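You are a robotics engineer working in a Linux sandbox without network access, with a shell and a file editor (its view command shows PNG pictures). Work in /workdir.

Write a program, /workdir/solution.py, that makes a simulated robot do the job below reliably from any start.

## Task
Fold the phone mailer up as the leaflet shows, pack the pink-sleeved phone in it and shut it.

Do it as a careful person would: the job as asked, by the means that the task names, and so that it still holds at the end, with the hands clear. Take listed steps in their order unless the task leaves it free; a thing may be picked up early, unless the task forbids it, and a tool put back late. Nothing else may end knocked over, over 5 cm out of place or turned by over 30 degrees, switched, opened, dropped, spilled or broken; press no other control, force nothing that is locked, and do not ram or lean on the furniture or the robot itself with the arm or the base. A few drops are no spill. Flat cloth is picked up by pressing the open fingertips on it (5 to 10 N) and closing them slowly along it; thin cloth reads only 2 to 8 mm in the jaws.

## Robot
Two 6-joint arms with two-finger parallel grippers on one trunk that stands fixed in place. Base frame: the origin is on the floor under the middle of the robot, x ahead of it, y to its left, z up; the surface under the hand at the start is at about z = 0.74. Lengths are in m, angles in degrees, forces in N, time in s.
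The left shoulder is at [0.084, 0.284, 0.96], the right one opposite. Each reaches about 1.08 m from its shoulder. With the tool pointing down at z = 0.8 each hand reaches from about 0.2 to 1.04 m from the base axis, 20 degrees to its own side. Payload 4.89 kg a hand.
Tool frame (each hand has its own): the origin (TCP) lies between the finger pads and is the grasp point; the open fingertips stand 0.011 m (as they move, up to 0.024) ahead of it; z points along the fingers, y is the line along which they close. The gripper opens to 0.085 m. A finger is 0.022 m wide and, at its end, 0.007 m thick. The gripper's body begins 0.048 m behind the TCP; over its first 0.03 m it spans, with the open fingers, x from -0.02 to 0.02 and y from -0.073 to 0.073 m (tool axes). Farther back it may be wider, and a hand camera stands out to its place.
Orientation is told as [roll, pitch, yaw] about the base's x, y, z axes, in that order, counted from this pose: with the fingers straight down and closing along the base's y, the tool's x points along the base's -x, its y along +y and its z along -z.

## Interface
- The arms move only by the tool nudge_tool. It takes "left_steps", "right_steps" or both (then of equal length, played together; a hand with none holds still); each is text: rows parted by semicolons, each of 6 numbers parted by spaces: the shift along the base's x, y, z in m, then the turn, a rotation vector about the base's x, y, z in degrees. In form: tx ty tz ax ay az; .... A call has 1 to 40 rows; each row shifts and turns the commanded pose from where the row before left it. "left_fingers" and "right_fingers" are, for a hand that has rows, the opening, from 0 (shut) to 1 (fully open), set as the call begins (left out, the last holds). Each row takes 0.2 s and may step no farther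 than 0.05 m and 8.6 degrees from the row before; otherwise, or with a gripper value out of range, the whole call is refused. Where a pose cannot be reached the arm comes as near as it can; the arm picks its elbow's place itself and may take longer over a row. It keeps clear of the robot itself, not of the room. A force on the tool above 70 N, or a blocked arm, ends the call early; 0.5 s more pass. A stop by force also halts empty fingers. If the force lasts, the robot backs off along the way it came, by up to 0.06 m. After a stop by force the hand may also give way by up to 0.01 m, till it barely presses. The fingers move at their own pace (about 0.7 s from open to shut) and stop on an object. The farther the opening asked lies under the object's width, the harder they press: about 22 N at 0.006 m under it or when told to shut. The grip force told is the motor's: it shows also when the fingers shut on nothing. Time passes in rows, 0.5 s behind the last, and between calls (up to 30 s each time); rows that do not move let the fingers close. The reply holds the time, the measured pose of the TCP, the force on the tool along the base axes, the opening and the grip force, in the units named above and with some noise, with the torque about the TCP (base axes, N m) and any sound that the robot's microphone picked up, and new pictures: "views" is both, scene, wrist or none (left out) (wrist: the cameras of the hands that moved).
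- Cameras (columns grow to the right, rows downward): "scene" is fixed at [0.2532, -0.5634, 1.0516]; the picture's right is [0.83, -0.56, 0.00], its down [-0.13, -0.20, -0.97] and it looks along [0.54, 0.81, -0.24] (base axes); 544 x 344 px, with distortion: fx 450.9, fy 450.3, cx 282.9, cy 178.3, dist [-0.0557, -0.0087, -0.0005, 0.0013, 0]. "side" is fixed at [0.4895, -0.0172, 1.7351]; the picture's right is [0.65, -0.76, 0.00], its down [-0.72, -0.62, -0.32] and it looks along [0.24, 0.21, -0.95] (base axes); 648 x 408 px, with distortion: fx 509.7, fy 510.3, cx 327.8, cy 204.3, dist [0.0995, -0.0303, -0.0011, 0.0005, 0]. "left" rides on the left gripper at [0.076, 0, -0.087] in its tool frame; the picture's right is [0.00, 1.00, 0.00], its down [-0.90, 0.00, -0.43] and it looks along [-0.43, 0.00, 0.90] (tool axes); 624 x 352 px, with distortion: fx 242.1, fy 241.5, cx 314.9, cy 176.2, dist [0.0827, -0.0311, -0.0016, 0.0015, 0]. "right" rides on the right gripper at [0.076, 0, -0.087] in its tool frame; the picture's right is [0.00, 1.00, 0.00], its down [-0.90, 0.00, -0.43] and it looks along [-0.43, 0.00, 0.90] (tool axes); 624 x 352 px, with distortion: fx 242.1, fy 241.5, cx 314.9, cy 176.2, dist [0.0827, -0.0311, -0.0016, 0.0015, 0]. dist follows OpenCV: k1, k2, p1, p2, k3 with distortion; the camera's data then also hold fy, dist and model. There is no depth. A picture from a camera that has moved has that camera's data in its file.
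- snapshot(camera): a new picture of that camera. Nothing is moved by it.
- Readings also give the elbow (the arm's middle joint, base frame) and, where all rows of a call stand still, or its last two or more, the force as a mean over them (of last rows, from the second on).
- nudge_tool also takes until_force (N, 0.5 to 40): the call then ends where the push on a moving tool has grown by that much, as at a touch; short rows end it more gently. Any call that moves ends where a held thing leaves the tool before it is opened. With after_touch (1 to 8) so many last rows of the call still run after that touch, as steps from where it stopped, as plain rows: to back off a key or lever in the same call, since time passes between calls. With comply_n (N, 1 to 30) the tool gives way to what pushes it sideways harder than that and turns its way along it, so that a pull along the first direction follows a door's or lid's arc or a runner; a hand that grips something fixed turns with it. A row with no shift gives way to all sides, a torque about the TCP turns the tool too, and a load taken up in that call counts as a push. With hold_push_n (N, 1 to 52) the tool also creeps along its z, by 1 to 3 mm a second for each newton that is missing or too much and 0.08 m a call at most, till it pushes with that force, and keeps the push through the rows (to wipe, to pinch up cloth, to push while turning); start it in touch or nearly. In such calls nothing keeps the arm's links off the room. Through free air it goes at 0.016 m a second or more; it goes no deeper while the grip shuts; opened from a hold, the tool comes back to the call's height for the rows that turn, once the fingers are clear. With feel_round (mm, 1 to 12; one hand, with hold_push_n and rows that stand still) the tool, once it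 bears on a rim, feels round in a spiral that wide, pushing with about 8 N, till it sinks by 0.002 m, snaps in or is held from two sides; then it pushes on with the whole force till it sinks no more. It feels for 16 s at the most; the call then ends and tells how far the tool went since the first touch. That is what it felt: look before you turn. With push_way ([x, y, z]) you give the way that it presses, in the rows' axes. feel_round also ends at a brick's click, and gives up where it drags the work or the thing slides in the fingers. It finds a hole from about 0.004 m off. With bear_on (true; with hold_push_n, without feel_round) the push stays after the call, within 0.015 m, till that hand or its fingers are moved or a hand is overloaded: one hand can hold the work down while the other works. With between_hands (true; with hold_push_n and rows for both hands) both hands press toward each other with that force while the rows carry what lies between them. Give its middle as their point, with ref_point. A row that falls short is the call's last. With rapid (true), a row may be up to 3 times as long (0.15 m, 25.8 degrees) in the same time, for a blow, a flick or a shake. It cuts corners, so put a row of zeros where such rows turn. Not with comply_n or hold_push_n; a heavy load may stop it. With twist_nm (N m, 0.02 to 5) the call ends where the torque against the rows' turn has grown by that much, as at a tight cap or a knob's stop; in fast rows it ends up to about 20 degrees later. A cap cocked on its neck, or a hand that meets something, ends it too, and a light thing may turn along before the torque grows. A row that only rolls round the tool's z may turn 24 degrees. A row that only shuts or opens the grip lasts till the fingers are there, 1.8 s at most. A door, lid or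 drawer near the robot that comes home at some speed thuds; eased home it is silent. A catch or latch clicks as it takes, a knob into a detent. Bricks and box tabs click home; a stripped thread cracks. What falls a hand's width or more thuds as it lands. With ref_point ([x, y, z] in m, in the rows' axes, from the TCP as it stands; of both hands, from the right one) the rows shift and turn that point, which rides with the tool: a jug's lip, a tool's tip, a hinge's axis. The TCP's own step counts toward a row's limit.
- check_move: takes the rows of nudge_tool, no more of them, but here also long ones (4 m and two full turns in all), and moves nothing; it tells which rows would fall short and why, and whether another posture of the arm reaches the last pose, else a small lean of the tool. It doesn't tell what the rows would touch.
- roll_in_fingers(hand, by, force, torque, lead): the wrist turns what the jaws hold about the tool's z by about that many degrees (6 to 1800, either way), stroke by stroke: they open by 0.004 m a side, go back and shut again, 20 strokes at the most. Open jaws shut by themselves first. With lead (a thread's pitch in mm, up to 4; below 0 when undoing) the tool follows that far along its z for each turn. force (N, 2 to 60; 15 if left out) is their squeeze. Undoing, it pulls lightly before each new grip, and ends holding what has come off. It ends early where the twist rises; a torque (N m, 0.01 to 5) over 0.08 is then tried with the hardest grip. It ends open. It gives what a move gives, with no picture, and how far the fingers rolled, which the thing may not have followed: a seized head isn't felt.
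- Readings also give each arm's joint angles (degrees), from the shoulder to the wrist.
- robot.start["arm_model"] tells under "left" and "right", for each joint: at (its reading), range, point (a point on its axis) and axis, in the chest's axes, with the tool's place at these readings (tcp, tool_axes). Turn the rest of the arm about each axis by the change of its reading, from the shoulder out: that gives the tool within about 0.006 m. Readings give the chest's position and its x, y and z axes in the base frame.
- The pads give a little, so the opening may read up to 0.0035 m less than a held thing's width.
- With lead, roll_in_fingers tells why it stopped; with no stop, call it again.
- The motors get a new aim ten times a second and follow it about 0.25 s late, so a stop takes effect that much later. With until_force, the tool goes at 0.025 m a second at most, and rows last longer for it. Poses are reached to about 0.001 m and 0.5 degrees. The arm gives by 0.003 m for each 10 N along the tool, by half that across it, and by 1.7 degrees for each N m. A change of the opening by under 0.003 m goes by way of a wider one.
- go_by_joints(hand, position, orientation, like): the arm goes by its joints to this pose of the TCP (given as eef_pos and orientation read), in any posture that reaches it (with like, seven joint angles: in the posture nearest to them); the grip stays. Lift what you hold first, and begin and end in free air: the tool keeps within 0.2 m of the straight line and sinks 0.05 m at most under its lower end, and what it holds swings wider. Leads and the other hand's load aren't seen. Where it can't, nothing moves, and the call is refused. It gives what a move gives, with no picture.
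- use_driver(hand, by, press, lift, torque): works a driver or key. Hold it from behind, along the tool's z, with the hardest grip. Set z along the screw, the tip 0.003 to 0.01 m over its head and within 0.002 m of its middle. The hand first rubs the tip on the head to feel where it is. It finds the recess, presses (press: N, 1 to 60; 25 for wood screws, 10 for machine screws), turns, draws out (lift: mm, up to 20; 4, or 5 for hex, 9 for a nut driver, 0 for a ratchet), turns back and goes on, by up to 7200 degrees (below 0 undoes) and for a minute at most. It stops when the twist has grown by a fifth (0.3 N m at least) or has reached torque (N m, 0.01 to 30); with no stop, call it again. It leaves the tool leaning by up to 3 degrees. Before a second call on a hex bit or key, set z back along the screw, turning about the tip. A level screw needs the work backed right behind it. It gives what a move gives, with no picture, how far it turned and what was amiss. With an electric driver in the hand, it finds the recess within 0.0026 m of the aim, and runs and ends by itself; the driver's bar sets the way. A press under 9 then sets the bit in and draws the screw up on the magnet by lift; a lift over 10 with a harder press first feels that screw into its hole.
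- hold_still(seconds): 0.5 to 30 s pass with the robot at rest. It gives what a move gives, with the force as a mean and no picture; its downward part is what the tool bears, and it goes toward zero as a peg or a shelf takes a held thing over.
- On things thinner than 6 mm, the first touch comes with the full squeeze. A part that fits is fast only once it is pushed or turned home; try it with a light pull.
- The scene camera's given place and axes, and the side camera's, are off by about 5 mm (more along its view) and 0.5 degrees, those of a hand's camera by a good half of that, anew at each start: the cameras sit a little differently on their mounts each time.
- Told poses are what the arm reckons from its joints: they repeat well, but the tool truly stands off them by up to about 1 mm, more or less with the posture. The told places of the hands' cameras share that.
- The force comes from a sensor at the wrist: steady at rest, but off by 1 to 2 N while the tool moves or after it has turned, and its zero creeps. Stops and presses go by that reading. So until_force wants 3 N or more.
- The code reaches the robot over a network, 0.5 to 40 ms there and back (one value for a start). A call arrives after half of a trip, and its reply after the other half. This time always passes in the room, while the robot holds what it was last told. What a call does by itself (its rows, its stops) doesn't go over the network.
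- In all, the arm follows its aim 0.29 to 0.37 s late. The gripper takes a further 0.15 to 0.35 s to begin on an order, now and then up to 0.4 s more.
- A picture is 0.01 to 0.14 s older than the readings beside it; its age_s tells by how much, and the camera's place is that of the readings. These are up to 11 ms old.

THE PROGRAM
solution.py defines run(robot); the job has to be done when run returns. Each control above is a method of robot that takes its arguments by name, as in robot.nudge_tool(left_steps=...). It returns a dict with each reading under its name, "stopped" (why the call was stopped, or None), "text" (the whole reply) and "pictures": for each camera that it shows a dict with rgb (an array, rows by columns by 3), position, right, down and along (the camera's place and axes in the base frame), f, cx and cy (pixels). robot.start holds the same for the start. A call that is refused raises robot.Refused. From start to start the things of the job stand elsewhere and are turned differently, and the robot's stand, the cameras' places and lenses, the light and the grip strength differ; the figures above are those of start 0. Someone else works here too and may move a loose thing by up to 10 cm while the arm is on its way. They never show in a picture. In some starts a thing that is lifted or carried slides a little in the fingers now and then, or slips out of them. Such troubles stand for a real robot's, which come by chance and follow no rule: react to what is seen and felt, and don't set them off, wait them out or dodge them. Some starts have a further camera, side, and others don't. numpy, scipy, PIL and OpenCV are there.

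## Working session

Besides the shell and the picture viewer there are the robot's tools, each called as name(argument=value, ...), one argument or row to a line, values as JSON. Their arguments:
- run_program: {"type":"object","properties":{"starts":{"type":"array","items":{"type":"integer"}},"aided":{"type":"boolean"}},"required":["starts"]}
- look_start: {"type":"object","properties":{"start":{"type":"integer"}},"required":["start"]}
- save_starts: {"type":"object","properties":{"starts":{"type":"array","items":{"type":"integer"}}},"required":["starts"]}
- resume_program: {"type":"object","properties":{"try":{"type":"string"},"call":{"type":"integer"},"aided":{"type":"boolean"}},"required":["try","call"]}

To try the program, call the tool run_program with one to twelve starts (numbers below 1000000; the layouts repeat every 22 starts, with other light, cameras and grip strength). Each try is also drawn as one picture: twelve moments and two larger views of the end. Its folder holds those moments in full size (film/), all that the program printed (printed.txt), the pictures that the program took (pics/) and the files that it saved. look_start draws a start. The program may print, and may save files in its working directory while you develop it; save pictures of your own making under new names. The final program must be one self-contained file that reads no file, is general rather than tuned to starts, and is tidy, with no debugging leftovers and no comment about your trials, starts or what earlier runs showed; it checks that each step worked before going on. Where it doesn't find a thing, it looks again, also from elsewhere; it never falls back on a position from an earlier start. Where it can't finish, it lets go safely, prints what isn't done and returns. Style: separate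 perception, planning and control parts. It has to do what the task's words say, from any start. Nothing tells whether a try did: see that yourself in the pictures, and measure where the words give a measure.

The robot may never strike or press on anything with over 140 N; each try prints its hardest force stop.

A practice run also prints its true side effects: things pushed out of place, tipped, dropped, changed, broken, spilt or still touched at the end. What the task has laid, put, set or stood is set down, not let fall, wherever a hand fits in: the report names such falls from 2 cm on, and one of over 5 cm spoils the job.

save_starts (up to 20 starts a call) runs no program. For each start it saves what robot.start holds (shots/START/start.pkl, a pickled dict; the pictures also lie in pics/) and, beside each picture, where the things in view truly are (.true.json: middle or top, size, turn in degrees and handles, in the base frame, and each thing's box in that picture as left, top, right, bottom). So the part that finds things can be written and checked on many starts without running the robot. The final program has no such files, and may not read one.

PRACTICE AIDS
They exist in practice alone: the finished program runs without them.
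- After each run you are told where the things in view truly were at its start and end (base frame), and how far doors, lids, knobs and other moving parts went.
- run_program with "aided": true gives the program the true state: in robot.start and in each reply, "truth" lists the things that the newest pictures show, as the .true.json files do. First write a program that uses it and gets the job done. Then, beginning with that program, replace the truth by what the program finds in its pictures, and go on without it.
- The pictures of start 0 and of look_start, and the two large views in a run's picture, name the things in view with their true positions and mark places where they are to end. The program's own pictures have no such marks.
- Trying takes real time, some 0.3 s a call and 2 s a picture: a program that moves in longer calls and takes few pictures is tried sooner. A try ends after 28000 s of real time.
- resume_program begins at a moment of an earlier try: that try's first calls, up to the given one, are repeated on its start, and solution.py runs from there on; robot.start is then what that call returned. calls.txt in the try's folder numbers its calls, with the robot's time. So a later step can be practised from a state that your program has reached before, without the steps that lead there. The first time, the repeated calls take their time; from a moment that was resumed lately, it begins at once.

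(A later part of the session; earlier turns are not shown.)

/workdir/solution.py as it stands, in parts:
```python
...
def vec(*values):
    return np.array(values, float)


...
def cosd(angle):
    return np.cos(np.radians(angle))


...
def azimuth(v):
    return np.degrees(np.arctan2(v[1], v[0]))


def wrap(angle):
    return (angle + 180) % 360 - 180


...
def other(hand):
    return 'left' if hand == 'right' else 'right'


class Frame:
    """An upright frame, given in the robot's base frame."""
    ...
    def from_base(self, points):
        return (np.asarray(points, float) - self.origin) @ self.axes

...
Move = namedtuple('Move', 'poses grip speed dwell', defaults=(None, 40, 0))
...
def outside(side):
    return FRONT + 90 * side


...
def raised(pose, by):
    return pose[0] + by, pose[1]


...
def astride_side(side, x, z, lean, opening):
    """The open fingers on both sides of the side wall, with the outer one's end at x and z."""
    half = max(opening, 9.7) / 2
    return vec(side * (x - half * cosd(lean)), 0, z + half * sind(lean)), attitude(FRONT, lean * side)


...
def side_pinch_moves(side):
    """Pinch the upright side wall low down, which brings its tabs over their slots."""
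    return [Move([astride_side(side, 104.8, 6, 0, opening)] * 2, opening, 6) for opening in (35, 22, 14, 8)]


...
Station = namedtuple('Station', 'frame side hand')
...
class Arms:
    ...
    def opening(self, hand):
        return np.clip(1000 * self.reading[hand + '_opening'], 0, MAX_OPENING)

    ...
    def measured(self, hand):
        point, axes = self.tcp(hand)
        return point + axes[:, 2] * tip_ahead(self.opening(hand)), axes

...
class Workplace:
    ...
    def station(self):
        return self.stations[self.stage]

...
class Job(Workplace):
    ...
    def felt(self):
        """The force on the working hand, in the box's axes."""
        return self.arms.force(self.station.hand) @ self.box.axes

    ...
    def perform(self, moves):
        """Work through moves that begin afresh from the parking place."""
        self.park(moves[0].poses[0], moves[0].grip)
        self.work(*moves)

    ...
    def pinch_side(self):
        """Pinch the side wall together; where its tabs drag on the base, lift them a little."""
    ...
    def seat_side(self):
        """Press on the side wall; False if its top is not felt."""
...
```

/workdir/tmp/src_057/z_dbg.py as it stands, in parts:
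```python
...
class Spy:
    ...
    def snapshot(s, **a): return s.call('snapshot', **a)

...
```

```bash
cd /workdir; cat src/e_control.py; cat src/z_dbg.py; cat dbg.sh build.sh; cat tmp/z2.py
```

```text
# ============================================================================
# Control: the arms and the cameras
# ============================================================================

MAX_OPENING = 85.0
GIVE = 0.36     # mm that an arm gives for each N
TOOL_DOWN = np.diag([-1.0, 1.0, -1.0])


class Arms:
    """Moves the fingertips through poses of the base frame."""

    def __init__(self, robot):
        self.robot, self.reading = robot, robot.start
        self.aim = {hand: self.tcp(hand) for hand in HANDS}
        self.grip = {hand: self.opening(hand) for hand in HANDS}
        self.clicks = 0

    def tcp(self, hand):
        turn = Rotation.from_euler('xyz', self.reading[hand + '_orientation'], degrees=True)
        return 1000 * vec(*self.reading[hand + '_eef_pos']), turn.as_matrix() @ TOOL_DOWN

    def opening(self, hand):
        return np.clip(1000 * self.reading[hand + '_opening'], 0, MAX_OPENING)

    def force(self, hand):
        return vec(*self.reading[hand + '_ft_force'])

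    def pose(self, hand):
        """The fingertips' commanded pose."""
        point, axes = self.aim[hand]
        return point + axes[:, 2] * tip_ahead(self.grip[hand]), axes

    def measured(self, hand):
        point, axes = self.tcp(hand)
        return point + axes[:, 2] * tip_ahead(self.opening(hand)), axes

    def take(self, reply):
        self.reading = reply
        self.clicks += sum(line.count('click') for line in re.findall(r'heard:.*', reply['text']))

    def wait(self, seconds):
        self.take(self.robot.hold_still(seconds=seconds))

    def move(self, hand, poses, grip=None, speed=40, until_force=None):
        """Pass the poses; True if a touch of until_force ended that."""
        if grip is not None:
            self.grip[hand] = grip
        path = [self.pose(hand)]
        for pose in poses:
            path += glide(hand, path[-1], pose, speed)
        path = [(point - axes[:, 2] * tip_ahead(self.grip[hand]), axes) for point, axes in path[1:]]
        options = {} if until_force is None else {'until_force': until_force}
        if grip is not None:
            options[hand + '_fingers'] = grip / MAX_OPENING
        jolts = 0
        while path:
            held = self.aim[other(hand)]
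            stop = self.send({hand: path[:40]}, options)
            options.pop(hand + '_fingers', None)
            if not stop:
                path = path[40:]
                continue
            holder_jolted = f'({other(hand)} hand)' in stop and 'left the tool' not in stop
            jolts += holder_jolted
            if 'left the tool' in stop or (holder_jolted and jolts < 3):
                path = path[int(re.search(r'row (\d+)', stop).group(1)) - 1:]
                self.recover({hand: path.pop(0), other(hand): held})
            elif until_force and 'limit' not in stop:
                return True
            else:
                raise Trouble(stop)
        miss = np.linalg.norm(self.tcp(hand)[0] - self.aim[hand][0])
        if miss > 12 + 0.7 * np.linalg.norm(self.force(hand)):
            self.aim[hand] = self.tcp(hand)
            raise Trouble(f'the {hand} hand fell {miss:.0f} mm short')
        return False

    def steady(self, hand):
        """Let the hand come to rest in free air, and count its aim from where it then is."""
        self.move(hand, [self.pose(hand)] * 2)
        self.aim[hand] = self.tcp(hand)

    def shift(self, hand, by, **options):
        return self.move(hand, [raised(self.pose(hand), by)], **options)

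    def send(self, paths, options):
        """One call with a row for each of the TCPs' poses; why it was stopped, if it was."""
        rows = {}
        for hand, path in paths.items():
            rows[hand + '_steps'] = ';'.join(
                ' '.join(f'{value:.6f}' for value in (*(b[0] - a[0]) / 1000, *rotvec_of(b[1] @ a[1].T)))
                for a, b in zip([self.aim[hand], *path], path))
        self.take(self.robot.nudge_tool(**rows, **options))
        if self.reading['stopped']:
            self.aim = {hand: self.tcp(hand) for hand in HANDS}
        else:
            self.aim.update({hand: path[-1] for hand, path in paths.items()})
        return self.reading['stopped']

    def recover(self, goals):
        """Take up both TCPs' aims again: any stop drops them, and with that the holding hand's press."""
        for _ in range(3):
            paths = {hand: glide(hand, self.aim[hand], goal, 6) for hand, goal in goals.items()}
            rows = max(map(len, paths.values()))
            stop = self.send({hand: path + path[-1:] * (rows - len(path)) for hand, path in paths.items()}, {})
            if not stop:
                return
        raise Trouble(stop)

    def press(self, hand, force, zero):
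        """Shift the hand till it feels this force."""
        for _ in range(3):
            missing = force - (self.force(hand) - zero)
            if np.abs(missing).max() < 2:
                break
            self.shift(hand, -GIVE * missing, speed=4)

    def touch_down(self, hand, height, force):
        """Lower the hand till it bears on something at about this height; that thing's true height."""
        point, axes = self.pose(hand)
        self.move(hand, [(vec(*point[:2], height + 14), axes)], speed=15)
        zero = self.force(hand)
        if not self.shift(hand, -28 * Z, speed=1.5, until_force=4):
            raise Trouble('nothing was under the fingers')
        self.press(hand, (self.force(hand) - zero) * (1, 1, 0) + force * Z, zero)
        return self.measured(hand)[0][2]


class Cameras:
    """Takes views, and keeps what is known of each camera's mount and colour cast."""

    def __init__(self, robot):
        self.robot, self.mounts, self.greys = robot, {}, {}

    def view(self, name):
        picture = self.robot.snapshot(camera=name)['pictures'][name]
        return View(name, picture, self.mounts.get(name, np.zeros(6)), self.greys.get(name))

    def balance(self, views, blank):
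        for view in views:
            if view.balance(blank):
                self.greys[view.name] = view.grey




# ---------------------------------------------------------------- practice only
import base64, pickle, traceback
np.set_printoptions(precision=1, suppress=True, linewidth=200)
STATE = None
STOP_AT = 99
VERBOSE = 0
INJECT = 1


class Spy:
    def __init__(s, robot):
        s.r, s.start, s.Refused, s.n, s.truth, s.fresh, s.old = robot, robot.start, robot.Refused, 0, {}, set(), {}
        s.note(robot.start); s.logged = {}

    def note(s, rep):
        tr = rep.get('truth') or []
        s.fresh = {t['name'] for t in tr} if rep.get('pictures') else s.fresh
        s.truth.update({t['name']: t for t in tr})
        return rep

    def call(s, name, **a):
        s.n += 1
        rep = s.note(getattr(s.r, name)(**a))
        for l in rep['text'].split('\n'):
            if l.startswith('heard') or l.startswith('stopped') and 'until_force' not in a and 'left the tool' not in l or 'short' in l:
                print('   !!%d' % s.n, l.replace('the commanded pose is now the measured one', '')[:90])
        s.log(name, a, rep)
        return rep

    def log(s, name, a, rep):
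        j = s.job; out = '%d %s' % (s.n, name[0])
        if name != 'snapshot':
            A = Arms.__new__(Arms); A.reading = rep
            hs = [h for h in HANDS if h + '_steps' in a] or (j.hands()[:1])
            out += ' %s%s F%s o%.0f H%s' % (hs[0][0], fm(j.box.from_base(A.measured(hs[0])[0])), fm(A.force(hs[0]) @ j.box.axes), A.opening(hs[0]), fm(A.force(other(hs[0])) @ j.box.axes))
        for t in rep.get('truth') or []:
            n = t['name']
            if 'now' in t and abs(t['now'] - s.logged.get(n, 0)) > 1.5:
                s.logged[n] = t['now']; out += ' %s=%.0f' % (''.join(w[0] for w in n[13:].split()).upper(), t['now'])
        if name == 'snapshot': out += ' ' + s.err(j)
        if rep.get('stopped'): out += ' STOP ' + rep['stopped'][:60]
        open('log.txt', 'a').write(out + '\n')

    def nudge_tool(s, **a): return s.call('nudge_tool', **a)
    def hold_still(s, **a): return s.call('hold_still', **a)
    def snapshot(s, **a): return s.call('snapshot', **a)

    def frame(s):
        m = s.truth.get('phone mailer')
        if not m: return None
        L = {'front wall': (0, -59), 'back wall': (0, 59), 'left outer wall': (-103, 0), 'right outer wall': (103, 0)}
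        P = [(L[n[13:]], t['pivot'][:2]) for n, t in s.truth.items() if n[13:] in L and n in s.fresh] + [((0, 0), m['centre'][:2])]
        a = np.array([complex(*p[0]) for p in P]) / 1000; c = np.array([complex(*p[1]) for p in P])
        r = ((c - c.mean()) * np.conj(a - a.mean())).sum() + 1e-2 * np.exp(1j * np.radians(m['yaw'])); r /= abs(r); o = c.mean() - r * a.mean()
        return Frame((o.real * 1000, o.imag * 1000, 740), np.degrees(np.angle(r)))

    def angles(s, job):
        if 'truth' not in s.start and not s.truth: return ''
        try: s.snapshot(camera=s.__dict__.get('cam', 'side'))
        except s.Refused: s.cam = 'scene'; s.n -= 1; s.snapshot(camera='scene')
        ch = []
        for n in sorted(s.fresh):
            t = s.truth[n]
            if 'now' in t and abs(t['now'] - s.old.get(n, 0)) > 1.5:
                s.old[n] = t['now']; ch.append('%s=%.0f' % (''.join(w[0] for w in n[13:].split()).upper(), t['now']))
        return s.err(job) + ' ' + ' '.join(ch)

    def err(s, job):
        f = s.frame()
        return '' if f is None else 'err(%.1f %.1f %.1f)' % (*f.from_base(job.box.origin)[:2], wrap(job.box.yaw - f.yaw))


def fm(v): return '(' + ' '.join('%.1f' % x for x in v) + ')'


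_fit = fit_edges
def fit_edges(*a):
    out = _fit(*a); fit_edges.n = out[1]
    return out


class Debug(Job):
    def track_box(s, view, d, a):
        fr = lambda f: f and (f.origin, f.yaw)
        case = [view.name, {k: v for k, v in view.picture.items()}, view.mount, view.grey, fr(s.box), s.flat, list(s.rolled), d, a, fr(s.spy.frame())]
        ok = super().track_box(view, d, a)
        pickle.dump(case + [ok, fr(s.box)], open('case%04d.pkl' % (s.spy.n * 4 + (d > 100) + 2 * (d > 30)), 'wb'))
        if VERBOSE or not ok: print('   track%d' % s.spy.n, view.name[0], d, fit_edges.n, ok, s.spy.err(s))
        return ok

    def perform(s, moves):
        super().perform(moves)
        pick = (3, 4, 5, 8, 10, 11, 14, 16)[int(abs(s.spy.start['right_eef_pos'][0]) * 1e4) % 8]
        if INJECT and s.step == pick and s.step not in (5, 16) and not s.__dict__.get('injected'):
            s.injected = True
            raise Trouble('injected in step %d' % s.step)

    def work(s, *moves):
        for m in moves:
            if s.step == 3 and VERBOSE and len(m.poses) == 6 and m.speed == 15:
                for p in m.poses: super().work(Move([p], speed=15))
            elif s.step == 16 and VERBOSE and len(m.poses) > 10:
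                for i in range(0, len(m.poses), 2): super().work(Move(m.poses[i:i + 2], speed=m.speed))
            else:
                super().work(m)
            if VERBOSE > 1:
                s.spy.angles(s)

    def pin(s, kind):
        ok = super().pin(kind); h = s.holder[0]
        if VERBOSE or not ok: print('   pin', ok, fm(s.box.from_base(s.arms.measured(h)[0])), fm(s.arms.force(h) @ s.box.axes))
        return ok

    def hold(s, kind):
        n = s.spy.n; super().hold(kind)
        if s.spy.n > n and s.spy.truth:
            old = dict(s.spy.old); s.spy.angles(s); s.spy.old = old

    def press_ear(s, end):
        ok = super().press_ear(end)
        if not ok: print('   ear not felt', end, s.spy.angles(s))
        return ok

    def is_packed(s, phone):
        print('   in box', fm(s.box.from_base(phone.origin)), '%.1f' % ((phone.yaw - s.box.yaw + 90) % 180 - 90))
        return super().is_packed(phone)

    def drag(s, goal):
        if VERBOSE: print('   drag', fm(s.box.gap(goal)))
        return super().drag(goal)

    def carry(s, goal):
        if VERBOSE: print('   carry', fm(s.box.gap(goal)))
        return super().carry(goal)

    def transfer_phone(s, hand, take, put, above):
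        t = s.spy.truth.get('pink-sleeved phone')
        ok = super().transfer_phone(hand, take, put, above)
        print('   phone', hand, ok, fm(s.phone.origin), t and fm([*(s.phone.origin[:2] - 1000 * vec(*t['centre'][:2])), (s.phone.yaw - t['yaw']) % 180 - 90]))
        return ok


def run(robot):
    spy = Spy(robot); job = Debug(spy); job.spy = spy; spy.job = job; first = 0
    if STATE:
        first, spy.n, spy.old, mine, arms, cams = pickle.loads(base64.b64decode(STATE))
        tables = mine.pop('table')
        mine['box'], mine['phone'] = (f and Frame(*f) for f in (mine['box'], mine['phone']))
        frames = {}
        mine['stations'] = mine['stations'] and [Station(frames.setdefault(k, Frame(*f)), a, b) for k, f, a, b in mine['stations']]
        mine['holder'] = mine['holder'] and (mine['holder'][0], globals()[mine['holder'][1]])
        job.table = tables and Table(Frame(*tables[0]), *tables[1:], None)
        job.__dict__.update(mine); job.arms.__dict__.update(arms); job.cameras.__dict__.update(cams)
    todo = job.steps(); states = {}
    try:
        for i, (name, f) in list(enumerate(todo))[first:STOP_AT]:
            fr = lambda f: f and (f.origin, f.yaw)
            mine = {k: v for k, v in job.__dict__.items() if k not in ('arms', 'cameras', 'views', 'spy')}
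            mine.update(box=fr(job.box), phone=fr(job.phone), table=job.table and (fr(job.table.edge), job.table.first, job.table.last),
                        stations=job.stations and [(id(x.frame), fr(x.frame), x.side, x.hand) for x in job.stations], holder=job.holder and (job.holder[0], job.holder[1].__name__))
            states[i] = spy.n, pickle.dumps((i, spy.n, spy.old, mine, {k: v for k, v in job.arms.__dict__.items() if k not in ('robot', 'reading')}, {k: v for k, v in job.cameras.__dict__.items() if k != 'robot'}))
            pickle.dump(states, open('states.pkl', 'wb'))
            n0 = spy.n; job.step = i; open('log.txt', 'a').write('# %d %s\n' % (i, name)); job.attempt(f)
            if i == 0: print('plan', *['%s%+d %s' % (x.hand[0], x.side, fm([*x.frame.origin[:2], x.frame.yaw])) for j, x in enumerate(job.stations) if j == 0 or x.frame is not job.stations[0].frame])
            if i == 2: print('calib', fit_edges.n, 'z %.1f' % job.box.origin[2], *[k[0] + fm(v) for k, v in job.cameras.mounts.items()])
            if spy.truth and 'other side' not in name and i > 1: print('%d@%d' % (i, n0), name.split()[-2], name.split()[-1], spy.angles(job))
        print('DONE t=%.0f' % job.arms.reading['time_s'])
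    except (Trouble, robot.Refused) as trouble:
        print('TROUBLE in step', i, '@%d' % n0, name, 'call', spy.n, ':', trouble, spy.angles(job))
    job.let_go()
#!/bin/bash
# dbg.sh VERBOSE [STOP_AT [RUNDIR STEP]]
cd /workdir; python3 - "$@" <<'P'
import sys,pickle,base64,glob
a=sys.argv[1:]; s=open('src/z_dbg.py').read().replace('VERBOSE = 0','VERBOSE = '+a[0])
if len(a)>1: s=s.replace('STOP_AT = 99','STOP_AT = '+a[1])
if len(a)>2:
    d=glob.glob('runs/%s*'%a[2])[0]; n,st=pickle.load(open(glob.glob(d+'/**/states.pkl',recursive=True)[0],'rb'))[int(a[3])]
    s=s.replace('STATE = None','STATE = %r'%base64.b64encode(st)); print('resume',d,'call',n)
open('tmp/z.py','w').write(s)
P
./build.sh tmp/z.py; python3 -c "import ast;ast.parse(open('solution.py').read())"
#!/bin/bash
cd /workdir; cat src/[a-f]_*.py "$@" > solution.py


# ---------------------------------------------------------------- practice only
np.set_printoptions(precision=1, suppress=True, linewidth=200)
def fm(v): return '(' + ' '.join('%.1f' % x for x in v) + ')'
class Dbg(Job):
    blind = False; bias = []
    def settle(s, slack=5): pass
    def tell(s, tag):
        rep = s.arms.robot.snapshot(camera='scene')
        t = {t['name']: t for t in rep['truth']}
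        m = t['phone mailer']; b = Frame((*1000 * vec(*m['centre'][:2]), 740), m['yaw']); p = t.get('pink-sleeved phone')
        print(tag, 't=%.0f' % s.arms.reading['time_s'], 'box', fm([*b.origin[:2], b.yaw]), 'phone', p and (fm(b.from_base(1000 * vec(*p['centre']))), 'yaw %.0f' % ((p['yaw'] - b.yaw) % 180 - 90), 'tilt', p.get('tilt')))
    def slip(s, hand, take):
        if s.blind: return 0 * X
        v = super().slip(hand, take); print('   slip', fm(v @ s.box.axes)); return v
    def look_into_box(s):
        f = super().look_into_box()
        print('   into box', f and (fm(s.box.from_base(f.origin)), '%.0f' % ((f.yaw - s.box.yaw + 90) % 180 - 90))); return f
    def transfer_phone(s, hand, take, put, above):
        if s.bias and not s.blind:
            d = s.bias.pop(0) * s.phone.axes[:, 0]; take = raised(take, d); s.phone = Frame(s.phone.origin + d, s.phone.yaw)
        ok = super().transfer_phone(hand, take, put, above); s.tell('   transfer %s %s' % (hand, ok)); return ok
    def misplace(s, x, y, yaw):
        s.blind = True
        s.bring_phone(Frame(s.box.to_base(vec(x, y, CARD)), s.box.yaw + yaw), s.box.axes @ vec(0, -25 * (y > -20), 80))
        s.blind = False

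def run(robot):
    job = Dbg(robot); arms = job.arms
    job.box = Frame((665, -13, 740), -93); job.flat = False; job.rolled = [1, -1]; job.stage = PACKING
    job.stations = [Station(job.box, -1, 'left')] * 5; job.resting = {'right'}
    job.cameras.greys.update(left=vec(0.075, 0.07), right=vec(0.09, 0.03))
    arms.grip['left'] = 49
    p, ax = arms.measured('left'); take = (p, ax); job.phone = Frame(p - 8 * Z, 0)
    above = job.box.axes @ vec(0, -25, 80)
    put = job.box.to_base(vec(0, -3, CARD + 8)), ax
    put = raised(put, -job.slip('left', take)); arms.move('left', [raised(put, above)], speed=12)
    print(job.set_phone_down('left', put, above)); job.phone = Frame(job.box.to_base(vec(0, -3, CARD)), job.box.yaw)
    job.tell('S1')
    try:
        for case in ((-52, -3, 0), (58, -3, 12), (10, -45, 50)):
            job.misplace(*case); job.tell('propped %s' % (case,))
            job.phone = Frame(job.box.to_base(vec(0, -3, CARD)), job.box.yaw)
            job.attempt(job.pack_phone); job.tell('packed')
        job.blind = True; job.bring_phone(Frame((740, 320, 740), -20)); job.blind = False
        job.bias = [-45, 20]; job.attempt(job.pack_phone); job.tell('packed after bias')
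        job.attempt(job.shut_lid); job.tell('shut')
    except Trouble as t:
        print('TROUBLE', t)
    job.let_go()
```

View /workdir/runs/065_start447/film.png

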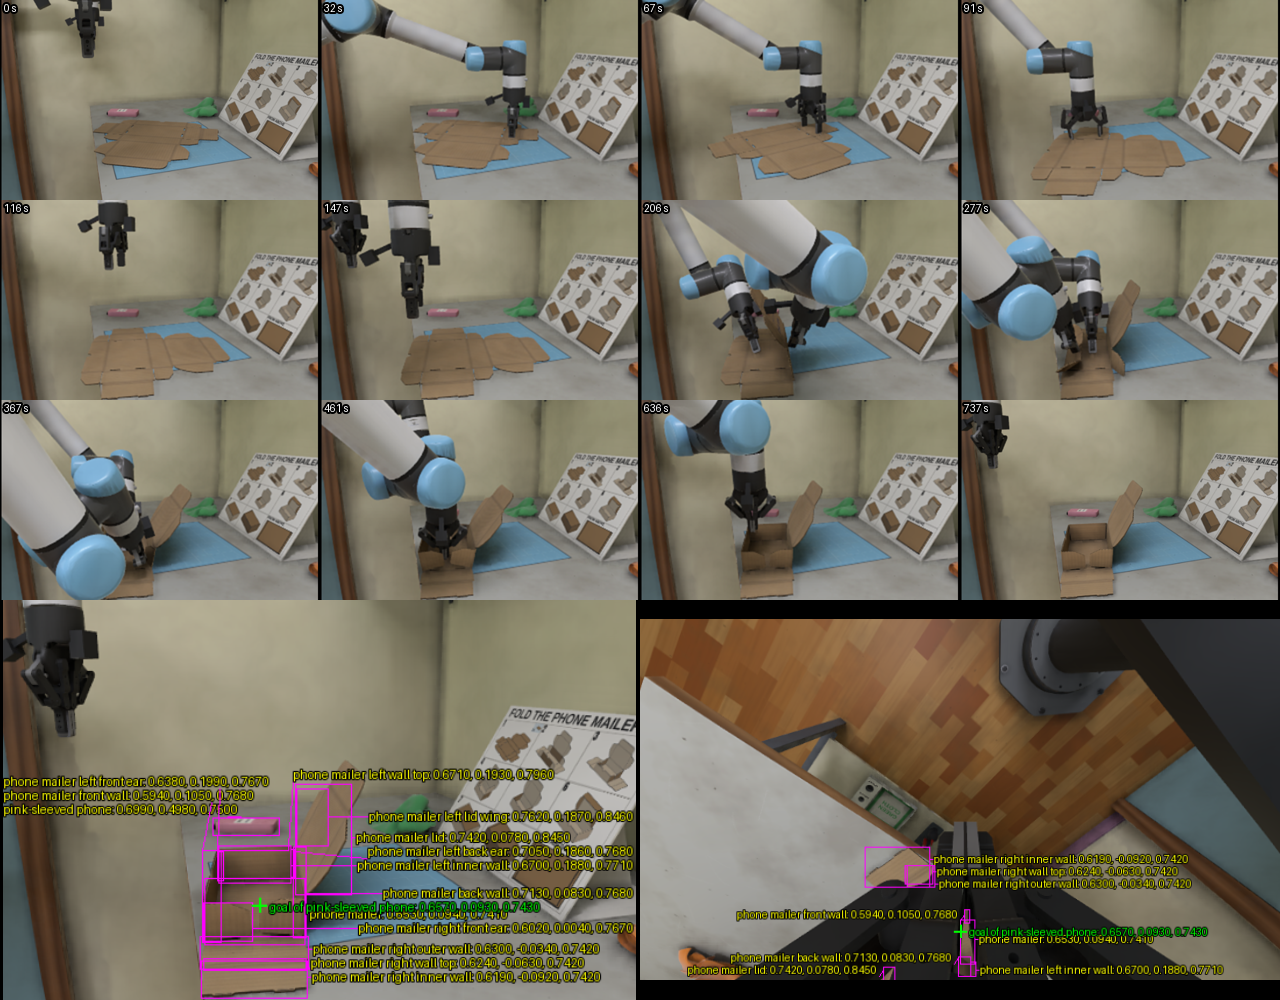

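```bash
cd /workdir; for s in 447 443 454; do echo $s; ls runs/065_start$s; wc -l runs/065_start$s/calls.txt; ls runs/065_start$s/pics | grep png | tr '\n' ' '; echo; head -5 runs/065_start$s/calls.txt; done
```

```text
447
calls.txt
film
film.png
pics
printed.txt
solution.py
398 runs/065_start447/calls.txt
000_left.png 000_right.png 000_scene.png 000_side.png 001_left.png 002_right.png 003_scene.png 008_left.png 011_left.png 026_left.png 040_left.png 056_left.png 070_left.png 085_left.png 088_left.png 092_left.png 095_left.png 099_left.png 110_right.png 113_right.png 116_right.png 120_right.png 130_right.png 140_right.png 168_right.png 177_right.png 201_right.png 211_right.png 239_left.png 248_left.png 352_left.png 362_left.png 368_left.png 377_left.png 383_left.png 393_left.png 399_left.png 408_left.png 414_left.png 424_left.png 430_left.png 439_left.png 
1 0.1 s snapshot
2 0.1 s snapshot
3 0.2 s snapshot
4 4.6 s nudge_tool
5 6.9 s nudge_tool
443
calls.txt
film
film.png
pics
printed.txt
solution.py
414 runs/065_start443/calls.txt
000_left.png 000_right.png 000_scene.png 000_side.png 001_left.png 002_right.png 003_scene.png 008_right.png 013_left.png 030_right.png 043_right.png 048_left.png 052_left.png 055_left.png 059_left.png 070_right.png 073_right.png 077_right.png 081_right.png 090_right.png 101_right.png 129_right.png 139_right.png 163_right.png 173_right.png 202_left.png 211_left.png 280_right.png 290_right.png 371_right.png 380_right.png 386_right.png 395_right.png 401_right.png 410_right.png 416_right.png 424_right.png 430_right.png 440_right.png 446_right.png 454_right.png 
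1 0.1 s snapshot
2 0.1 s snapshot
3 0.2 s snapshot
4 5.2 s nudge_tool
5 7.5 s nudge_tool
454
calls.txt
film
film.png
pics
printed.txt
solution.py
419 runs/065_start454/calls.txt
000_left.png 000_right.png 000_scene.png 000_side.png 001_left.png 002_right.png 003_scene.png 008_left.png 012_left.png 027_left.png 042_left.png 047_right.png 050_right.png 054_right.png 058_right.png 069_left.png 072_left.png 076_left.png 080_left.png 091_left.png 100_left.png 130_left.png 140_left.png 164_left.png 173_left.png 202_right.png 212_right.png 281_left.png 290_left.png 373_left.png 382_left.png 389_left.png 398_left.png 404_left.png 413_left.png 419_left.png 429_left.png 435_left.png 444_left.png 450_left.png 459_left.png 
1 0.1 s snapshot
2 0.1 s snapshot
3 0.2 s snapshot
4 3.8 s nudge_tool
5 6.7 s nudge_tool
```

```bash
cd /workdir; diff -r tmp/src_057 src | grep -v z_dbg | head -60; diff -r tmp/src_057 src | grep '^diff'; echo; sed -n '195,330p' runs/065_start447/calls.txt | awk '{printf "%s %s %s | ", $1,$2,substr($4,1,1)} NR%8==0{print ""}'
```

```text
diff -r tmp/src_057/b_see.py src/b_see.py
80c80,81
<         self.pink = (self.light > 0.6) & (green < -0.28) & (warm > 0.05) & (warm < 0.6)
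---
>         self.shaded_pink = (self.light > 0.2) & (green < -0.28) & (warm > 0.05) & (warm < 0.6)
>         self.pink = self.shaded_pink & (self.light > 0.6)
268a270,296
> 
> 
> def find_leaning_phone(views, near, table_height):
>     """The frame of a phone that may lean on the box, at the height at which two views agree; or None."""
>     pairs = [[find_phone(view, table_height + height, near) for view in views] for height in steps(0, RIM + 8, 2)]
>     pairs = [(a.frame, b.frame) for a, b in filter(all, pairs) if a.whole or b.whole]
>     if not pairs:
>         return None
>     first, second = min(pairs, key=lambda pair: pair[0].gap(pair[1])[0])
>     return first.toward(second, 0.5, wrap(2 * (second.yaw - first.yaw)) / 2) if first.gap(second)[0] < 10 else None
> 
> 
> def phone_offset(view, planned):
>     """How far along x the held phone is from its planned frame, in which the camera is on the side of +x.
> 
>     The end under the camera tells that best, whatever the phone's tilt; the other one serves if it is out of view.
>     """
>     along = steps(-150, 150, 1)
>     points = grid(along, steps(-45, 45, 1), [PHONE_HEIGHT - 2]).reshape(len(along), -1, 3)
>     pink = view.sample(view.shaded_pink, planned.to_base(points))
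>     solid = cv2.morphologyEx((pink > 0.5).astype(np.uint8), cv2.MORPH_OPEN, np.ones((3, 3), np.uint8))
>     rows = np.flatnonzero(solid.sum(1) > 4)
>     if len(rows) < 20:
>         return 0
>     if np.isfinite(pink[rows[-1]:, pink.shape[1] // 2]).sum() > 4:
>         return along[rows[-1]] - PHONE_LENGTH / 2
>     return along[rows[0]] + PHONE_LENGTH / 2
diff -r tmp/src_057/c_paths.py src/c_paths.py
82a83,87
> def stereo_views(x):
>     """Two views from above the box, to the left and right of this x."""
>     return [(vec(x + aside, -25, 205), attitude(FRONT)) for aside in (-55, 55)]
> 
> 
diff -r tmp/src_057/f_job.py src/f_job.py
112a113,114
>             if self.at_box(near):
>                 return self.look_into_box()
114,117c116
<             pose, height = overlook_pose(hand, near, back), self.box.origin[2]
<             if not self.flat and (np.abs(self.box.from_base(near)[:2]) < (100, 56)).all():
<                 hand, pose, height = self.station.hand, self.box.pose_to_base(inside_view()), height + CARD
<             sighting = find_phone(self.look_from(hand, pose), height)
---
>             sighting = find_phone(self.look_from(hand, overlook_pose(hand, near, back)), self.box.origin[2])
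120c119,120
<             if sighting.whole and np.linalg.norm(sighting.frame.origin - near) < 60:
---
>             distance, near = np.linalg.norm(sighting.frame.origin - near), sighting.frame.origin
>             if sighting.whole and distance < 60 and not self.at_box(near):
122d121
<             near = sighting.frame.origin
124a124,141
diff -r tmp/src_057/b_see.py src/b_see.py
diff -r tmp/src_057/c_paths.py src/c_paths.py
diff -r tmp/src_057/f_job.py src/f_job.py

195 385.4 n | 196 386.3 n | 197 390.0 n | 198 391.4 n | 199 393.3 n | 200 395.0 n | 201 396.1 n | 202 397.1 n | 
203 397.2 s | 204 400.4 n | 205 401.4 n | 206 402.7 n | 207 405.0 n | 208 406.4 n | 209 407.5 n | 210 408.4 n | 
211 409.2 n | 212 409.2 s | 213 411.6 n | 214 414.3 n | 215 418.8 n | 216 429.3 h | 217 432.9 n | 218 434.9 n | 
219 438.2 n | 220 443.6 n | 221 454.1 h | 222 456.8 n | 223 460.9 n | 224 462.5 n | 225 464.6 n | 226 465.4 n | 
227 467.1 n | 228 468.6 n | 229 470.6 n | 230 471.5 n | 231 472.9 n | 232 474.8 n | 233 476.1 n | 234 477.3 n | 
235 478.2 n | 236 480.1 n | 237 480.9 n | 238 482.2 n | 239 483.4 n | 240 484.5 n | 241 488.0 n | 242 490.8 n | 
243 492.9 n | 244 495.6 n | 245 497.2 n | 246 505.7 h | 247 508.4 n | 248 512.1 n | 249 513.7 n | 250 517.0 n | 
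251 518.4 n | 252 519.6 n | 253 521.5 n | 254 522.8 n | 255 524.7 n | 256 526.2 n | 257 528.1 n | 258 530.7 n | 
259 532.4 n | 260 535.4 n | 261 537.1 n | 262 538.1 n | 263 541.8 n | 264 543.1 n | 265 544.1 n | 266 546.0 n | 
267 549.5 h | 268 551.4 n | 269 555.0 n | 270 556.4 n | 271 560.3 n | 272 561.5 n | 273 563.2 n | 274 564.3 n | 
275 566.4 n | 276 568.1 n | 277 569.1 n | 278 572.8 n | 279 574.1 n | 280 575.1 n | 281 577.0 n | 282 580.5 h | 
283 582.4 n | 284 586.2 n | 285 587.4 n | 286 591.3 n | 287 592.6 n | 288 594.3 n | 289 595.3 n | 290 597.4 n | 
291 599.1 n | 292 600.1 n | 293 604.0 n | 294 605.4 n | 295 606.5 n | 296 608.3 n | 297 611.9 h | 298 613.7 n | 
299 616.5 n | 300 619.0 n | 301 620.4 n | 302 622.1 n | 303 624.6 n | 304 626.8 n | 305 629.5 n | 306 630.6 n | 
307 631.6 n | 308 631.7 s | 309 633.9 n | 310 634.9 n | 311 636.2 n | 312 638.5 n | 313 639.9 n | 314 641.0 n | 
315 641.8 n | 316 642.7 n | 317 642.7 s | 318 644.2 n | 319 645.9 n | 320 646.8 n | 321 647.8 n | 322 648.9 n | 
323 648.9 s | 324 649.9 n | 325 651.0 n | 326 652.2 n | 327 654.5 n | 328 655.9 n | 329 657.0 n | 330 657.9 n | 
```

```bash
cd /workdir; python3 - <<'P'
from PIL import Image
ims=[Image.open(f) for f in ['runs/065_start447/pics/248_left.png','runs/065_start447/pics/352_left.png','runs/065_start443/pics/290_right.png','runs/065_start443/pics/371_right.png','runs/065_start454/pics/290_left.png','runs/065_start454/pics/373_left.png']]
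W,H=ims[0].size
t=Image.new('RGB',(2*W,3*H))
for i,m in enumerate(ims): t.paste(m,(i%2*W,i//2*H))
t.save('tmp/a.png')
P
```

```text
(no output)
```

View /workdir/tmp/a.png

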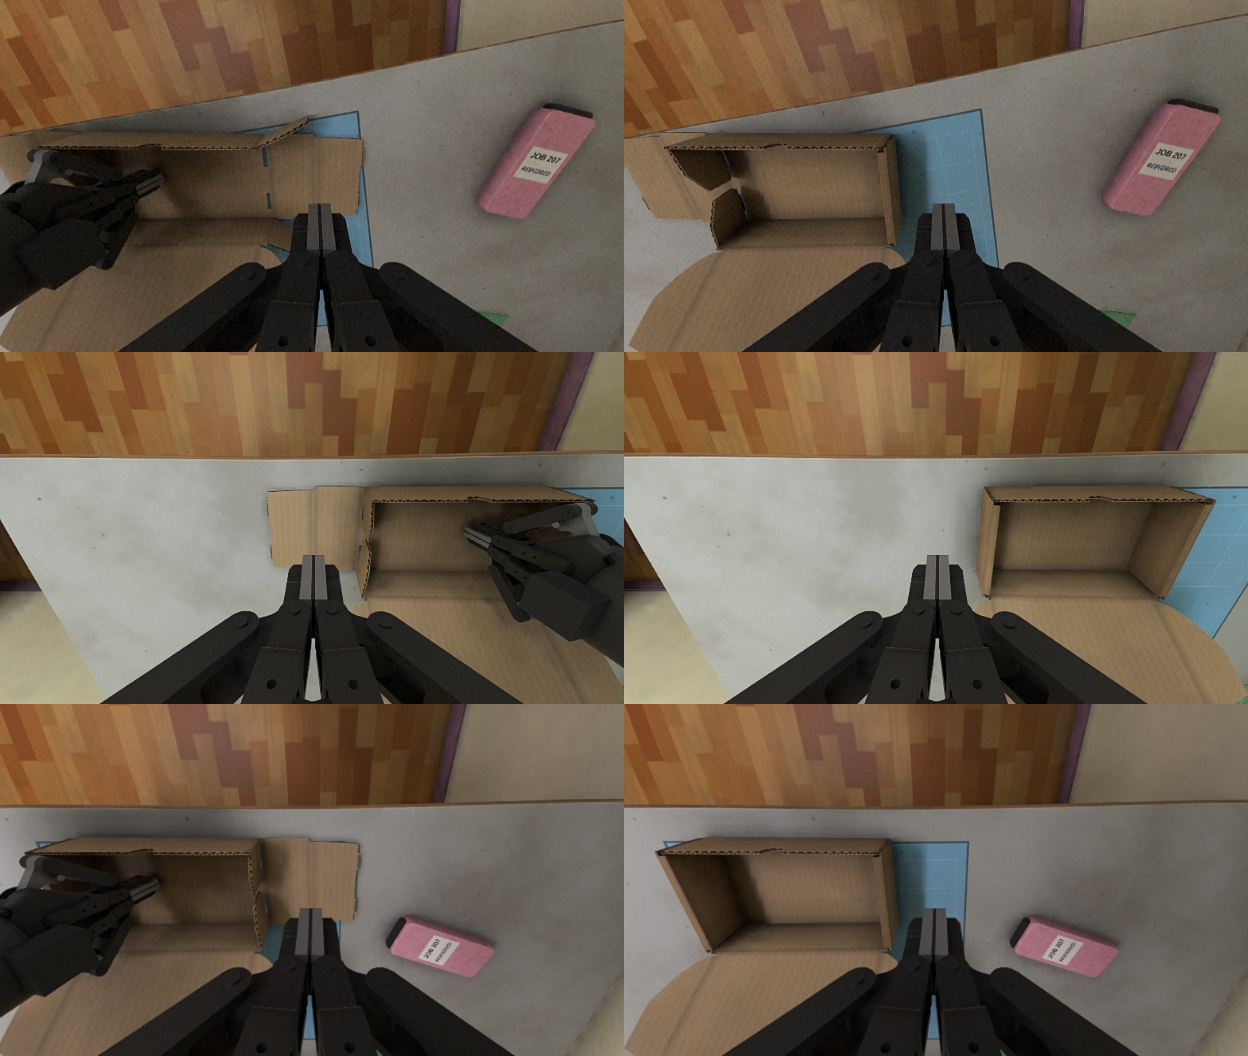

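```bash
cd /workdir; cat > tmp/z4_head.py <<'P'


# ---------------------------------------------------------------- practice only
np.set_printoptions(precision=1, suppress=True, linewidth=200)
def fm(v): return '(' + ' '.join('%.1f' % x for x in v) + ')'
class Dbg(Job):
    cam = 'side'; loud = True
    def truth(s):
        t = {}
        for cam in (s.cam, s.station.hand):
            try: rep = s.arms.robot.snapshot(camera=cam)
            except s.arms.robot.Refused: s.cam = 'scene'; continue
            t.update({x['name'][13:]: x for x in rep['truth'] if x['name'].startswith('phone mailer')})
            if all(s.name + k in t for k in (' outer wall', ' wall top', ' inner wall')): break
        return t
    def tell(s, tag):
        h = s.station.hand; a = s.arms; t = s.truth()
        ang = [t.get(s.name + k, {}).get('now', np.nan) for k in (' outer wall', ' wall top', ' inner wall')]
        c = np.cumsum(ang); x = 103 + 53.3 * cosd(c[0]) + 6.7 * cosd(c[1]) + 53 * cosd(c[2])
        print(tag, fm(s.box.from_base(a.measured(h)[0])), 'F', fm(s.felt()), 'o%.1f' % a.opening(h), 'g%.0f' % a.reading[h + '_finger_force'], fm(ang), 'tab %.1f' % x, 'clicks', a.clicks)
    def work(s, *moves):
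        for m in moves:
            super().work(m)
            if s.loud and m.poses[-1][0][2] < 60: s.tell('  g=%s' % m.grip)

def setup(robot, hand):
    job = Dbg(robot); arms = job.arms; job.flat = False; job.stage = 1
    t = {x['name'][13:]: x for cam in ('scene', hand) for x in robot.snapshot(camera=cam)['truth'] if x['name'].startswith('phone mailer')}
    m = t['']; true = Frame((*1000 * vec(*m['centre'][:2]), 740), m['yaw'])
    arms.grip[hand] = 0
    p, ax = arms.measured(hand); side = int(np.sign(true.from_base(p)[0]))
    yaw = azimuth(ax[:, 0]) - outside(side)
    job.box = Frame(p - Frame((0, 0, 0), yaw).axes @ vec(98 * side, 0, 100), yaw)
    job.stations = [Station(job.box, side, hand)] * 5; job.holder = other(hand), base_hold
    job.name = 'left' if true.from_base(1000 * vec(*t['left outer wall']['pivot']))[0] * side > 0 else 'right'
    print('side', side, job.name, 'err', fm(true.from_base(job.box.origin)), '%.1f' % wrap(job.box.yaw - true.yaw), 'pivot', fm(job.box.from_base(1000 * vec(*t[job.name + ' outer wall']['pivot']))))
    print({k: v['now'] for k, v in t.items() if 'now' in v})
    job.tell('start')
    return job, side
P
cat tmp/z4_head.py - > tmp/z4.py <<'P'

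def run(robot):
    job, side = setup(robot, 'left')
    job.perform([Move([astride_side(side, 115, 90, 0, 35)], grip=35)])
    job.pinch_side(); print(job.seat_side()); job.tell('after plain retry')
    job.perform([Move([astride_side(side, 115, 90, 0, 35)], grip=35)])
    moves = side_pinch_moves(side); job.work(*moves); pose = moves[-1].poses[-1]
    job.work(Move([pose] * 3, grip=0))
    for dz in (2.5, 0, -2): job.work(Move([raised(pose, dz * Z)] * 3))
    job.work(Move([pose] * 3, grip=13), Move([pose] * 3, grip=24), Move([raised(pose, 80 * Z)]))
    print(job.seat_side()); job.tell('after hard pinch')
P
./build.sh tmp/z4.py; python3 -c "import ast;ast.parse(open('solution.py').read())"
```

```text
(no output)
```

resume_program(
  try="065_start447",
  call=268,
  aided=true,
)

```text
start 447: the program ran to its end; ended at 621 s after 58 calls; force stops 0; side effects: post mailer is still touched; picture: runs/066_start447/film.png
truly, at the start (base frame, m): phone mailer middle [0.778, 0.25, 0.741], turned 151.0 degrees; pink-sleeved phone middle [0.699, 0.498, 0.75], turned 66.0 degrees; phone mailer inside top [0.776, 0.246, 0.743], turned 151.0 degrees; phone mailer tuck flap middle [0.658, 0.031, 0.741], turned to -0.0 degrees (shut 90.0, open 0.0); phone mailer right lid wing middle [0.598, 0.154, 0.741], turned to 0.0 degrees (shut 90.0, open 0.0); phone mailer lid middle [0.696, 0.101, 0.741], turned to -0.0 degrees (shut 90.0, open 0.0); phone mailer right front ear middle [0.709, 0.384, 0.741], turned to -0.0 degrees (shut 90.0, open 0.0); phone mailer right inner wall middle [0.613, 0.341, 0.741], turned to 0.0 degrees (shut 90.0, open 0.0); phone mailer right wall top middle [0.638, 0.327, 0.741], turned to 0.0 degrees (shut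 90.0, open 0.0); phone mailer right outer wall middle [0.665, 0.313, 0.741], turned to -0.0 degrees (shut 90.0, open 0.0); phone mailer left lid wing middle [0.793, 0.046, 0.741], turned to 0.0 degrees (shut 90.0, open 0.0); phone mailer back wall middle [0.737, 0.175, 0.741], turned to -0.0 degrees (shut 90.0, open 0.0); phone mailer right back ear middle [0.627, 0.237, 0.741], turned to 0.0 degrees (shut 90.0, open 0.0); phone mailer front wall middle [0.82, 0.324, 0.741], turned to 0.0 degrees (shut 90.0, open 0.0); phone mailer left back ear middle [0.848, 0.115, 0.741], turned to 0.0 degrees (shut 90.0, open 0.0)
truly, at the end (base frame, m): phone mailer middle [0.652, 0.09, 0.741], turned -100.0 degrees; pink-sleeved phone middle [0.699, 0.498, 0.75], turned 66.0 degrees; phone mailer inside top [0.656, 0.09, 0.743], turned -100.0 degrees; phone mailer right front ear middle [0.602, 0.0, 0.767], turned to 94.8 degrees (shut 90.0, open 0.0); phone mailer front wall middle [0.593, 0.1, 0.768], turned to 88.9 degrees (shut 90.0, open 0.0); phone mailer left wall top middle [0.669, 0.189, 0.795], turned to 86.6 degrees (shut 90.0, open 0.0); phone mailer right back ear middle [0.67, -0.011, 0.768], turned to 96.7 degrees (shut 90.0, open 0.0); phone mailer back wall middle [0.712, 0.08, 0.768], turned to 86.1 degrees (shut 90.0, open 0.0); phone mailer left lid wing middle [0.761, 0.184, 0.846], turned to 0.0 degrees (shut 90.0, open 0.0); phone mailer right outer wall middle [0.63, -0.038, 0.742], turned to 0.8 degrees (shut 90.0, open 0.0); phone mailer left inner wall middle [0.669, 0.185, 0.769], turned to 92.6 degrees (shut 90.0, open 0.0); phone mailer left outer wall middle [0.67, 0.192, 0.768], turned to 89.5 degrees (shut 90.0, open 0.0); phone mailer right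 wall top middle [0.625, -0.067, 0.742], turned to -0.0 degrees (shut 90.0, open 0.0); phone mailer lid middle [0.741, 0.075, 0.845], turned to -24.8 degrees (shut 90.0, open 0.0); phone mailer right lid wing middle [0.722, -0.035, 0.846], turned to 1.0 degrees (shut 90.0, open 0.0); phone mailer right inner wall middle [0.62, -0.096, 0.743], turned to -0.0 degrees (shut 90.0, open 0.0)
truly, parts that move: phone mailer tuck flap turns from 90 (shut) to 0 (open) degrees: -0 at the start, -0 to -0 on the way, -0 at the end; phone mailer right lid wing turns from 90 (shut) to 0 (open) degrees: 0 at the start, 0 to 7.5 on the way, 1 at the end; phone mailer lid turns from 90 (shut) to 0 (open) degrees: -0 at the start, -48.8 to 42 on the way, -24.8 at the end; phone mailer right front ear turns from 90 (shut) to 0 (open) degrees: -0 at the start, -44.6 to 161.3 on the way, 94.8 at the end; phone mailer right inner wall turns from 90 (shut) to 0 (open) degrees: 0 at the start, 0 to 0 on the way, -0 at the end; phone mailer right wall top turns from 90 (shut) to 0 (open) degrees: 0 at the start, 0 to 0 on the way, -0 at the end; phone mailer right outer wall turns from 90 (shut) to 0 (open) degrees: -0 at the start, -0 to 0.9 on the way, 0.8 at the end; phone mailer left lid wing turns from 90 (shut) to 0 (open) degrees: 0 at the start, 0 to 0.1 on the way, 0 at the end
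side -1 left err (1.2 0.2 1.2) -0.1 pivot (-104.8 -0.4 -0.2)
{'right front ear': 94.9, 'front wall': 89.0, 'left wall top': 69.6, 'right back ear': 96.8, 'back wall': 86.2, 'right outer wall': 0.5, 'left lid wing': 0.0, 'left inner wall': 108.6, 'left outer wall': 89.8, 'left back ear': 89.5, 'left front ear': 89.5, 'right wall top': -0.0, 'lid': -24.8}
start (-98.0 -0.0 100.0) F (0.8 2.5 1.3) o0.0 g19 (89.8 69.6 108.6) tab 95.1 clicks 0
  g=35 (-88.5 0.1 6.7) F (-4.0 2.0 2.9) o35.5 g2 (89.8 69.6 108.4) tab 94.9 clicks 0
  g=22 (-95.0 -0.0 5.9) F (-3.9 -0.3 2.3) o22.2 g2 (89.8 69.6 108.4) tab 94.9 clicks 0
  g=14 (-99.0 0.1 5.6) F (-4.1 0.2 2.4) o14.4 g2 (89.8 69.6 108.4) tab 94.9 clicks 0
  g=8 (-101.0 0.2 5.6) F (-3.0 0.4 2.1) o10.9 g6 (89.8 69.5 108.7) tab 95.1 clicks 0
  g=13 (-99.7 -0.2 5.6) F (-1.4 0.1 0.0) o13.3 g1 (89.8 69.6 108.6) tab 95.1 clicks 0
  g=24 (-99.5 0.3 5.5) F (-0.1 -0.0 0.8) o24.6 g0 (89.8 69.6 108.6) tab 95.1 clicks 0
  g=None (-97.5 0.5 56.5) F (0.9 -4.6 23.9) o0.0 g14 (89.7 69.9 108.0) tab 94.8 clicks 0
True
after plain retry (-97.6 0.2 99.7) F (0.3 3.0 1.5) o0.0 g17 (89.7 69.7 108.2) tab 94.8 clicks 0
  g=35 (-88.5 0.9 6.9) F (-5.9 0.4 4.8) o36.3 g3 (89.5 68.6 78.7) tab 68.2 clicks 0
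  g=22 (-95.1 0.7 5.2) F (-4.6 2.2 0.9) o23.0 g4 (89.4 69.5 94.5) tab 82.2 clicks 0
  g=14 (-98.5 0.6 5.2) F (-1.9 0.2 -0.6) o14.8 g2 (89.3 71.4 102.2) tab 90.8 clicks 0
  g=8 (-100.2 0.7 5.3) F (-1.2 0.8 0.8) o10.9 g7 (89.8 69.6 108.7) tab 95.2 clicks 0
  g=0 (-100.5 0.7 5.3) F (-1.8 -0.4 0.5) o9.4 g19 (90.0 70.6 109.5) tab 96.8 clicks 0
  g=None (-100.1 -0.1 8.3) F (-3.2 1.4 -2.1) o9.4 g19 (89.9 70.3 109.8) tab 96.8 clicks 0
  g=None (-99.9 0.4 6.8) F (-3.3 1.3 -1.7) o9.4 g18 (90.0 70.6 109.5) tab 96.8 clicks 0
  g=None (-99.6 0.3 5.2) F (-2.5 0.8 -0.1) o9.4 g18 (90.0 71.0 109.1) tab 96.8 clicks 0
  g=13 (-99.9 -0.4 6.1) F (-0.5 0.7 0.9) o13.3 g0 (89.6 76.4 102.6) tab 95.6 clicks 0
  g=24 (-99.9 -0.5 6.6) F (-0.5 0.5 0.9) o24.6 g0 (89.6 76.7 102.3) tab 95.6 clicks 0
  g=None (-97.0 0.2 54.8) F (0.9 -1.3 17.9) o0.0 g14 (89.7 87.2 93.3) tab 96.8 clicks 2
True
after hard pinch (-98.0 -0.1 100.6) F (0.3 3.3 1.3) o0.0 g17 (89.5 86.6 92.6) tab 95.6 clicks 2
```

```bash
cd /workdir; python3 - <<'P'
import glob,re,collections
C=collections.Counter()
for f in sorted(glob.glob('runs/0[45]*/**/log.txt',recursive=True)):
    L=open(f).read().split('\n'); on=False; seq=[]
    for l in L:
        if l.startswith('#'):
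            if on and seq: C[' '.join(seq)]+=1
            on='roll and lock' in l; seq=[]; continue
        m=re.match(r'\d+ n \w\((\S+) (\S+) (\S+)\) F\(.*?\) o(\d+)',l)
        if on and m and 95<abs(float(m[1]))<104 and float(m[3])<16 and 5<int(m[4])<17: seq.append(m[4])
for k,v in C.most_common(): print(v,k)
P
cat dev/sub.py; grep -n "def tray_edges" -A22 src/*.py; grep -n "clicks\|rolled" src/[a-f]*.py
```

```text
11 9 13
11 16 9 13
9 14 9 13
6 10 13
5 16 9 14
4 14 14 10 13
4 9 12
3 14 10 13
3 15 9 12
3 12 9 14
3 9 14
2 16 9 12
2 15 9 13
2 11 9 13
2 12 9 13
2 16 10 13
2 11 13
1 14 9 14
1 15 9 13 14 9 13
1 15 15 10 13
1 12 10 13 14 10 13
1 13 9 14 16 14 10 13
1 14 9 13 14 9 13
1 12 14 9 13
1 16 9 13 15 11 9 14
1 14 14 9 13
1 13 9 13
1 10 12
1 15 15 9 14
def sub(p,*pairs):
    s=open('/workdir/src/'+p).read()
    for a,b in pairs:
        assert s.count(a)==1,(p,a,s.count(a))
        s=s.replace(a,b)
    open('/workdir/src/'+p,'w').write(s)
src/b_see.py:37:def tray_edges(rolled):
src/b_see.py-38-    """The edges that are fixed to the base once the walls stand and these sides are rolled.
src/b_see.py-39-
src/b_see.py-40-    The upright front corners count too: the front wall's foot does not show at the table's edge.
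src/b_see.py-41-    """
src/b_see.py-42-    lines = [((-98, -60.5), (98, -60.5), 1, 53)]
src/b_see.py-43-    upright = [(vec(101 * side, -60.5, 0), -Y, height, height) for side in rolled for height in steps(6, 48, 1.5)]
src/b_see.py-44-    for side in (1, -1):
src/b_see.py-45-        if side in rolled:
src/b_see.py-46-            lines.append(((104.5 * side, -56 * side), (104.5 * side, 56 * side), 1, RIM))
src/b_see.py-47-        else:
src/b_see.py-48-            corners = side * np.array(INNER_WALL)
src/b_see.py-49-            lines += [(a, b, 0, CARD) for a, b in zip(corners, corners[1:])]
src/b_see.py-50-    return edges_along(lines, upright)
src/b_see.py-51-
src/b_see.py-52-
src/b_see.py-53-def table_grey(hues):
src/b_see.py-54-    """The least warm of the common, nearly neutral hues."""
src/b_see.py-55-    counts, warm, green = np.histogram2d(*hues.T, (45, 24), ((-0.15, 0.3), (-0.1, 0.14)))
src/b_see.py-56-    counts = cv2.GaussianBlur(counts, (0, 0), 1.5)
src/b_see.py-57-    peaks = (counts == cv2.dilate(counts, np.ones((9, 9)))) & (counts >= 0.15 * counts.max())
src/b_see.py-58-    i, j = np.argwhere(peaks)[0]
src/b_see.py-59-    return vec(warm[i], green[j]) + 0.005
src/a_geometry.py:26:RIM = 56.0                  # height of a rolled side wall
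src/b_see.py:37:def tray_edges(rolled):
src/b_see.py:38:    """The edges that are fixed to the base once the walls stand and these sides are rolled.
src/b_see.py:43:    upright = [(vec(101 * side, -60.5, 0), -Y, height, height) for side in rolled for height in steps(6, 48, 1.5)]
src/b_see.py:45:        if side in rolled:
src/c_paths.py:323:    """Press the rolled wall's top, so that its tabs click into their slots."""
src/e_control.py:17:        self.clicks = 0
src/e_control.py:40:        self.clicks += sum(line.count('click') for line in re.findall(r'heard:.*', reply['text']))
src/f_job.py:13:        self.stage, self.flat, self.rolled, self.resting = 0, True, [], set()
src/f_job.py:69:        edges = blank_edges() if self.flat else tray_edges(self.rolled)
src/f_job.py:453:        clicks = self.arms.clicks
src/f_job.py:459:            if upright and self.arms.clicks >= clicks + 2:
src/f_job.py:460:                self.rolled.append(side)
```

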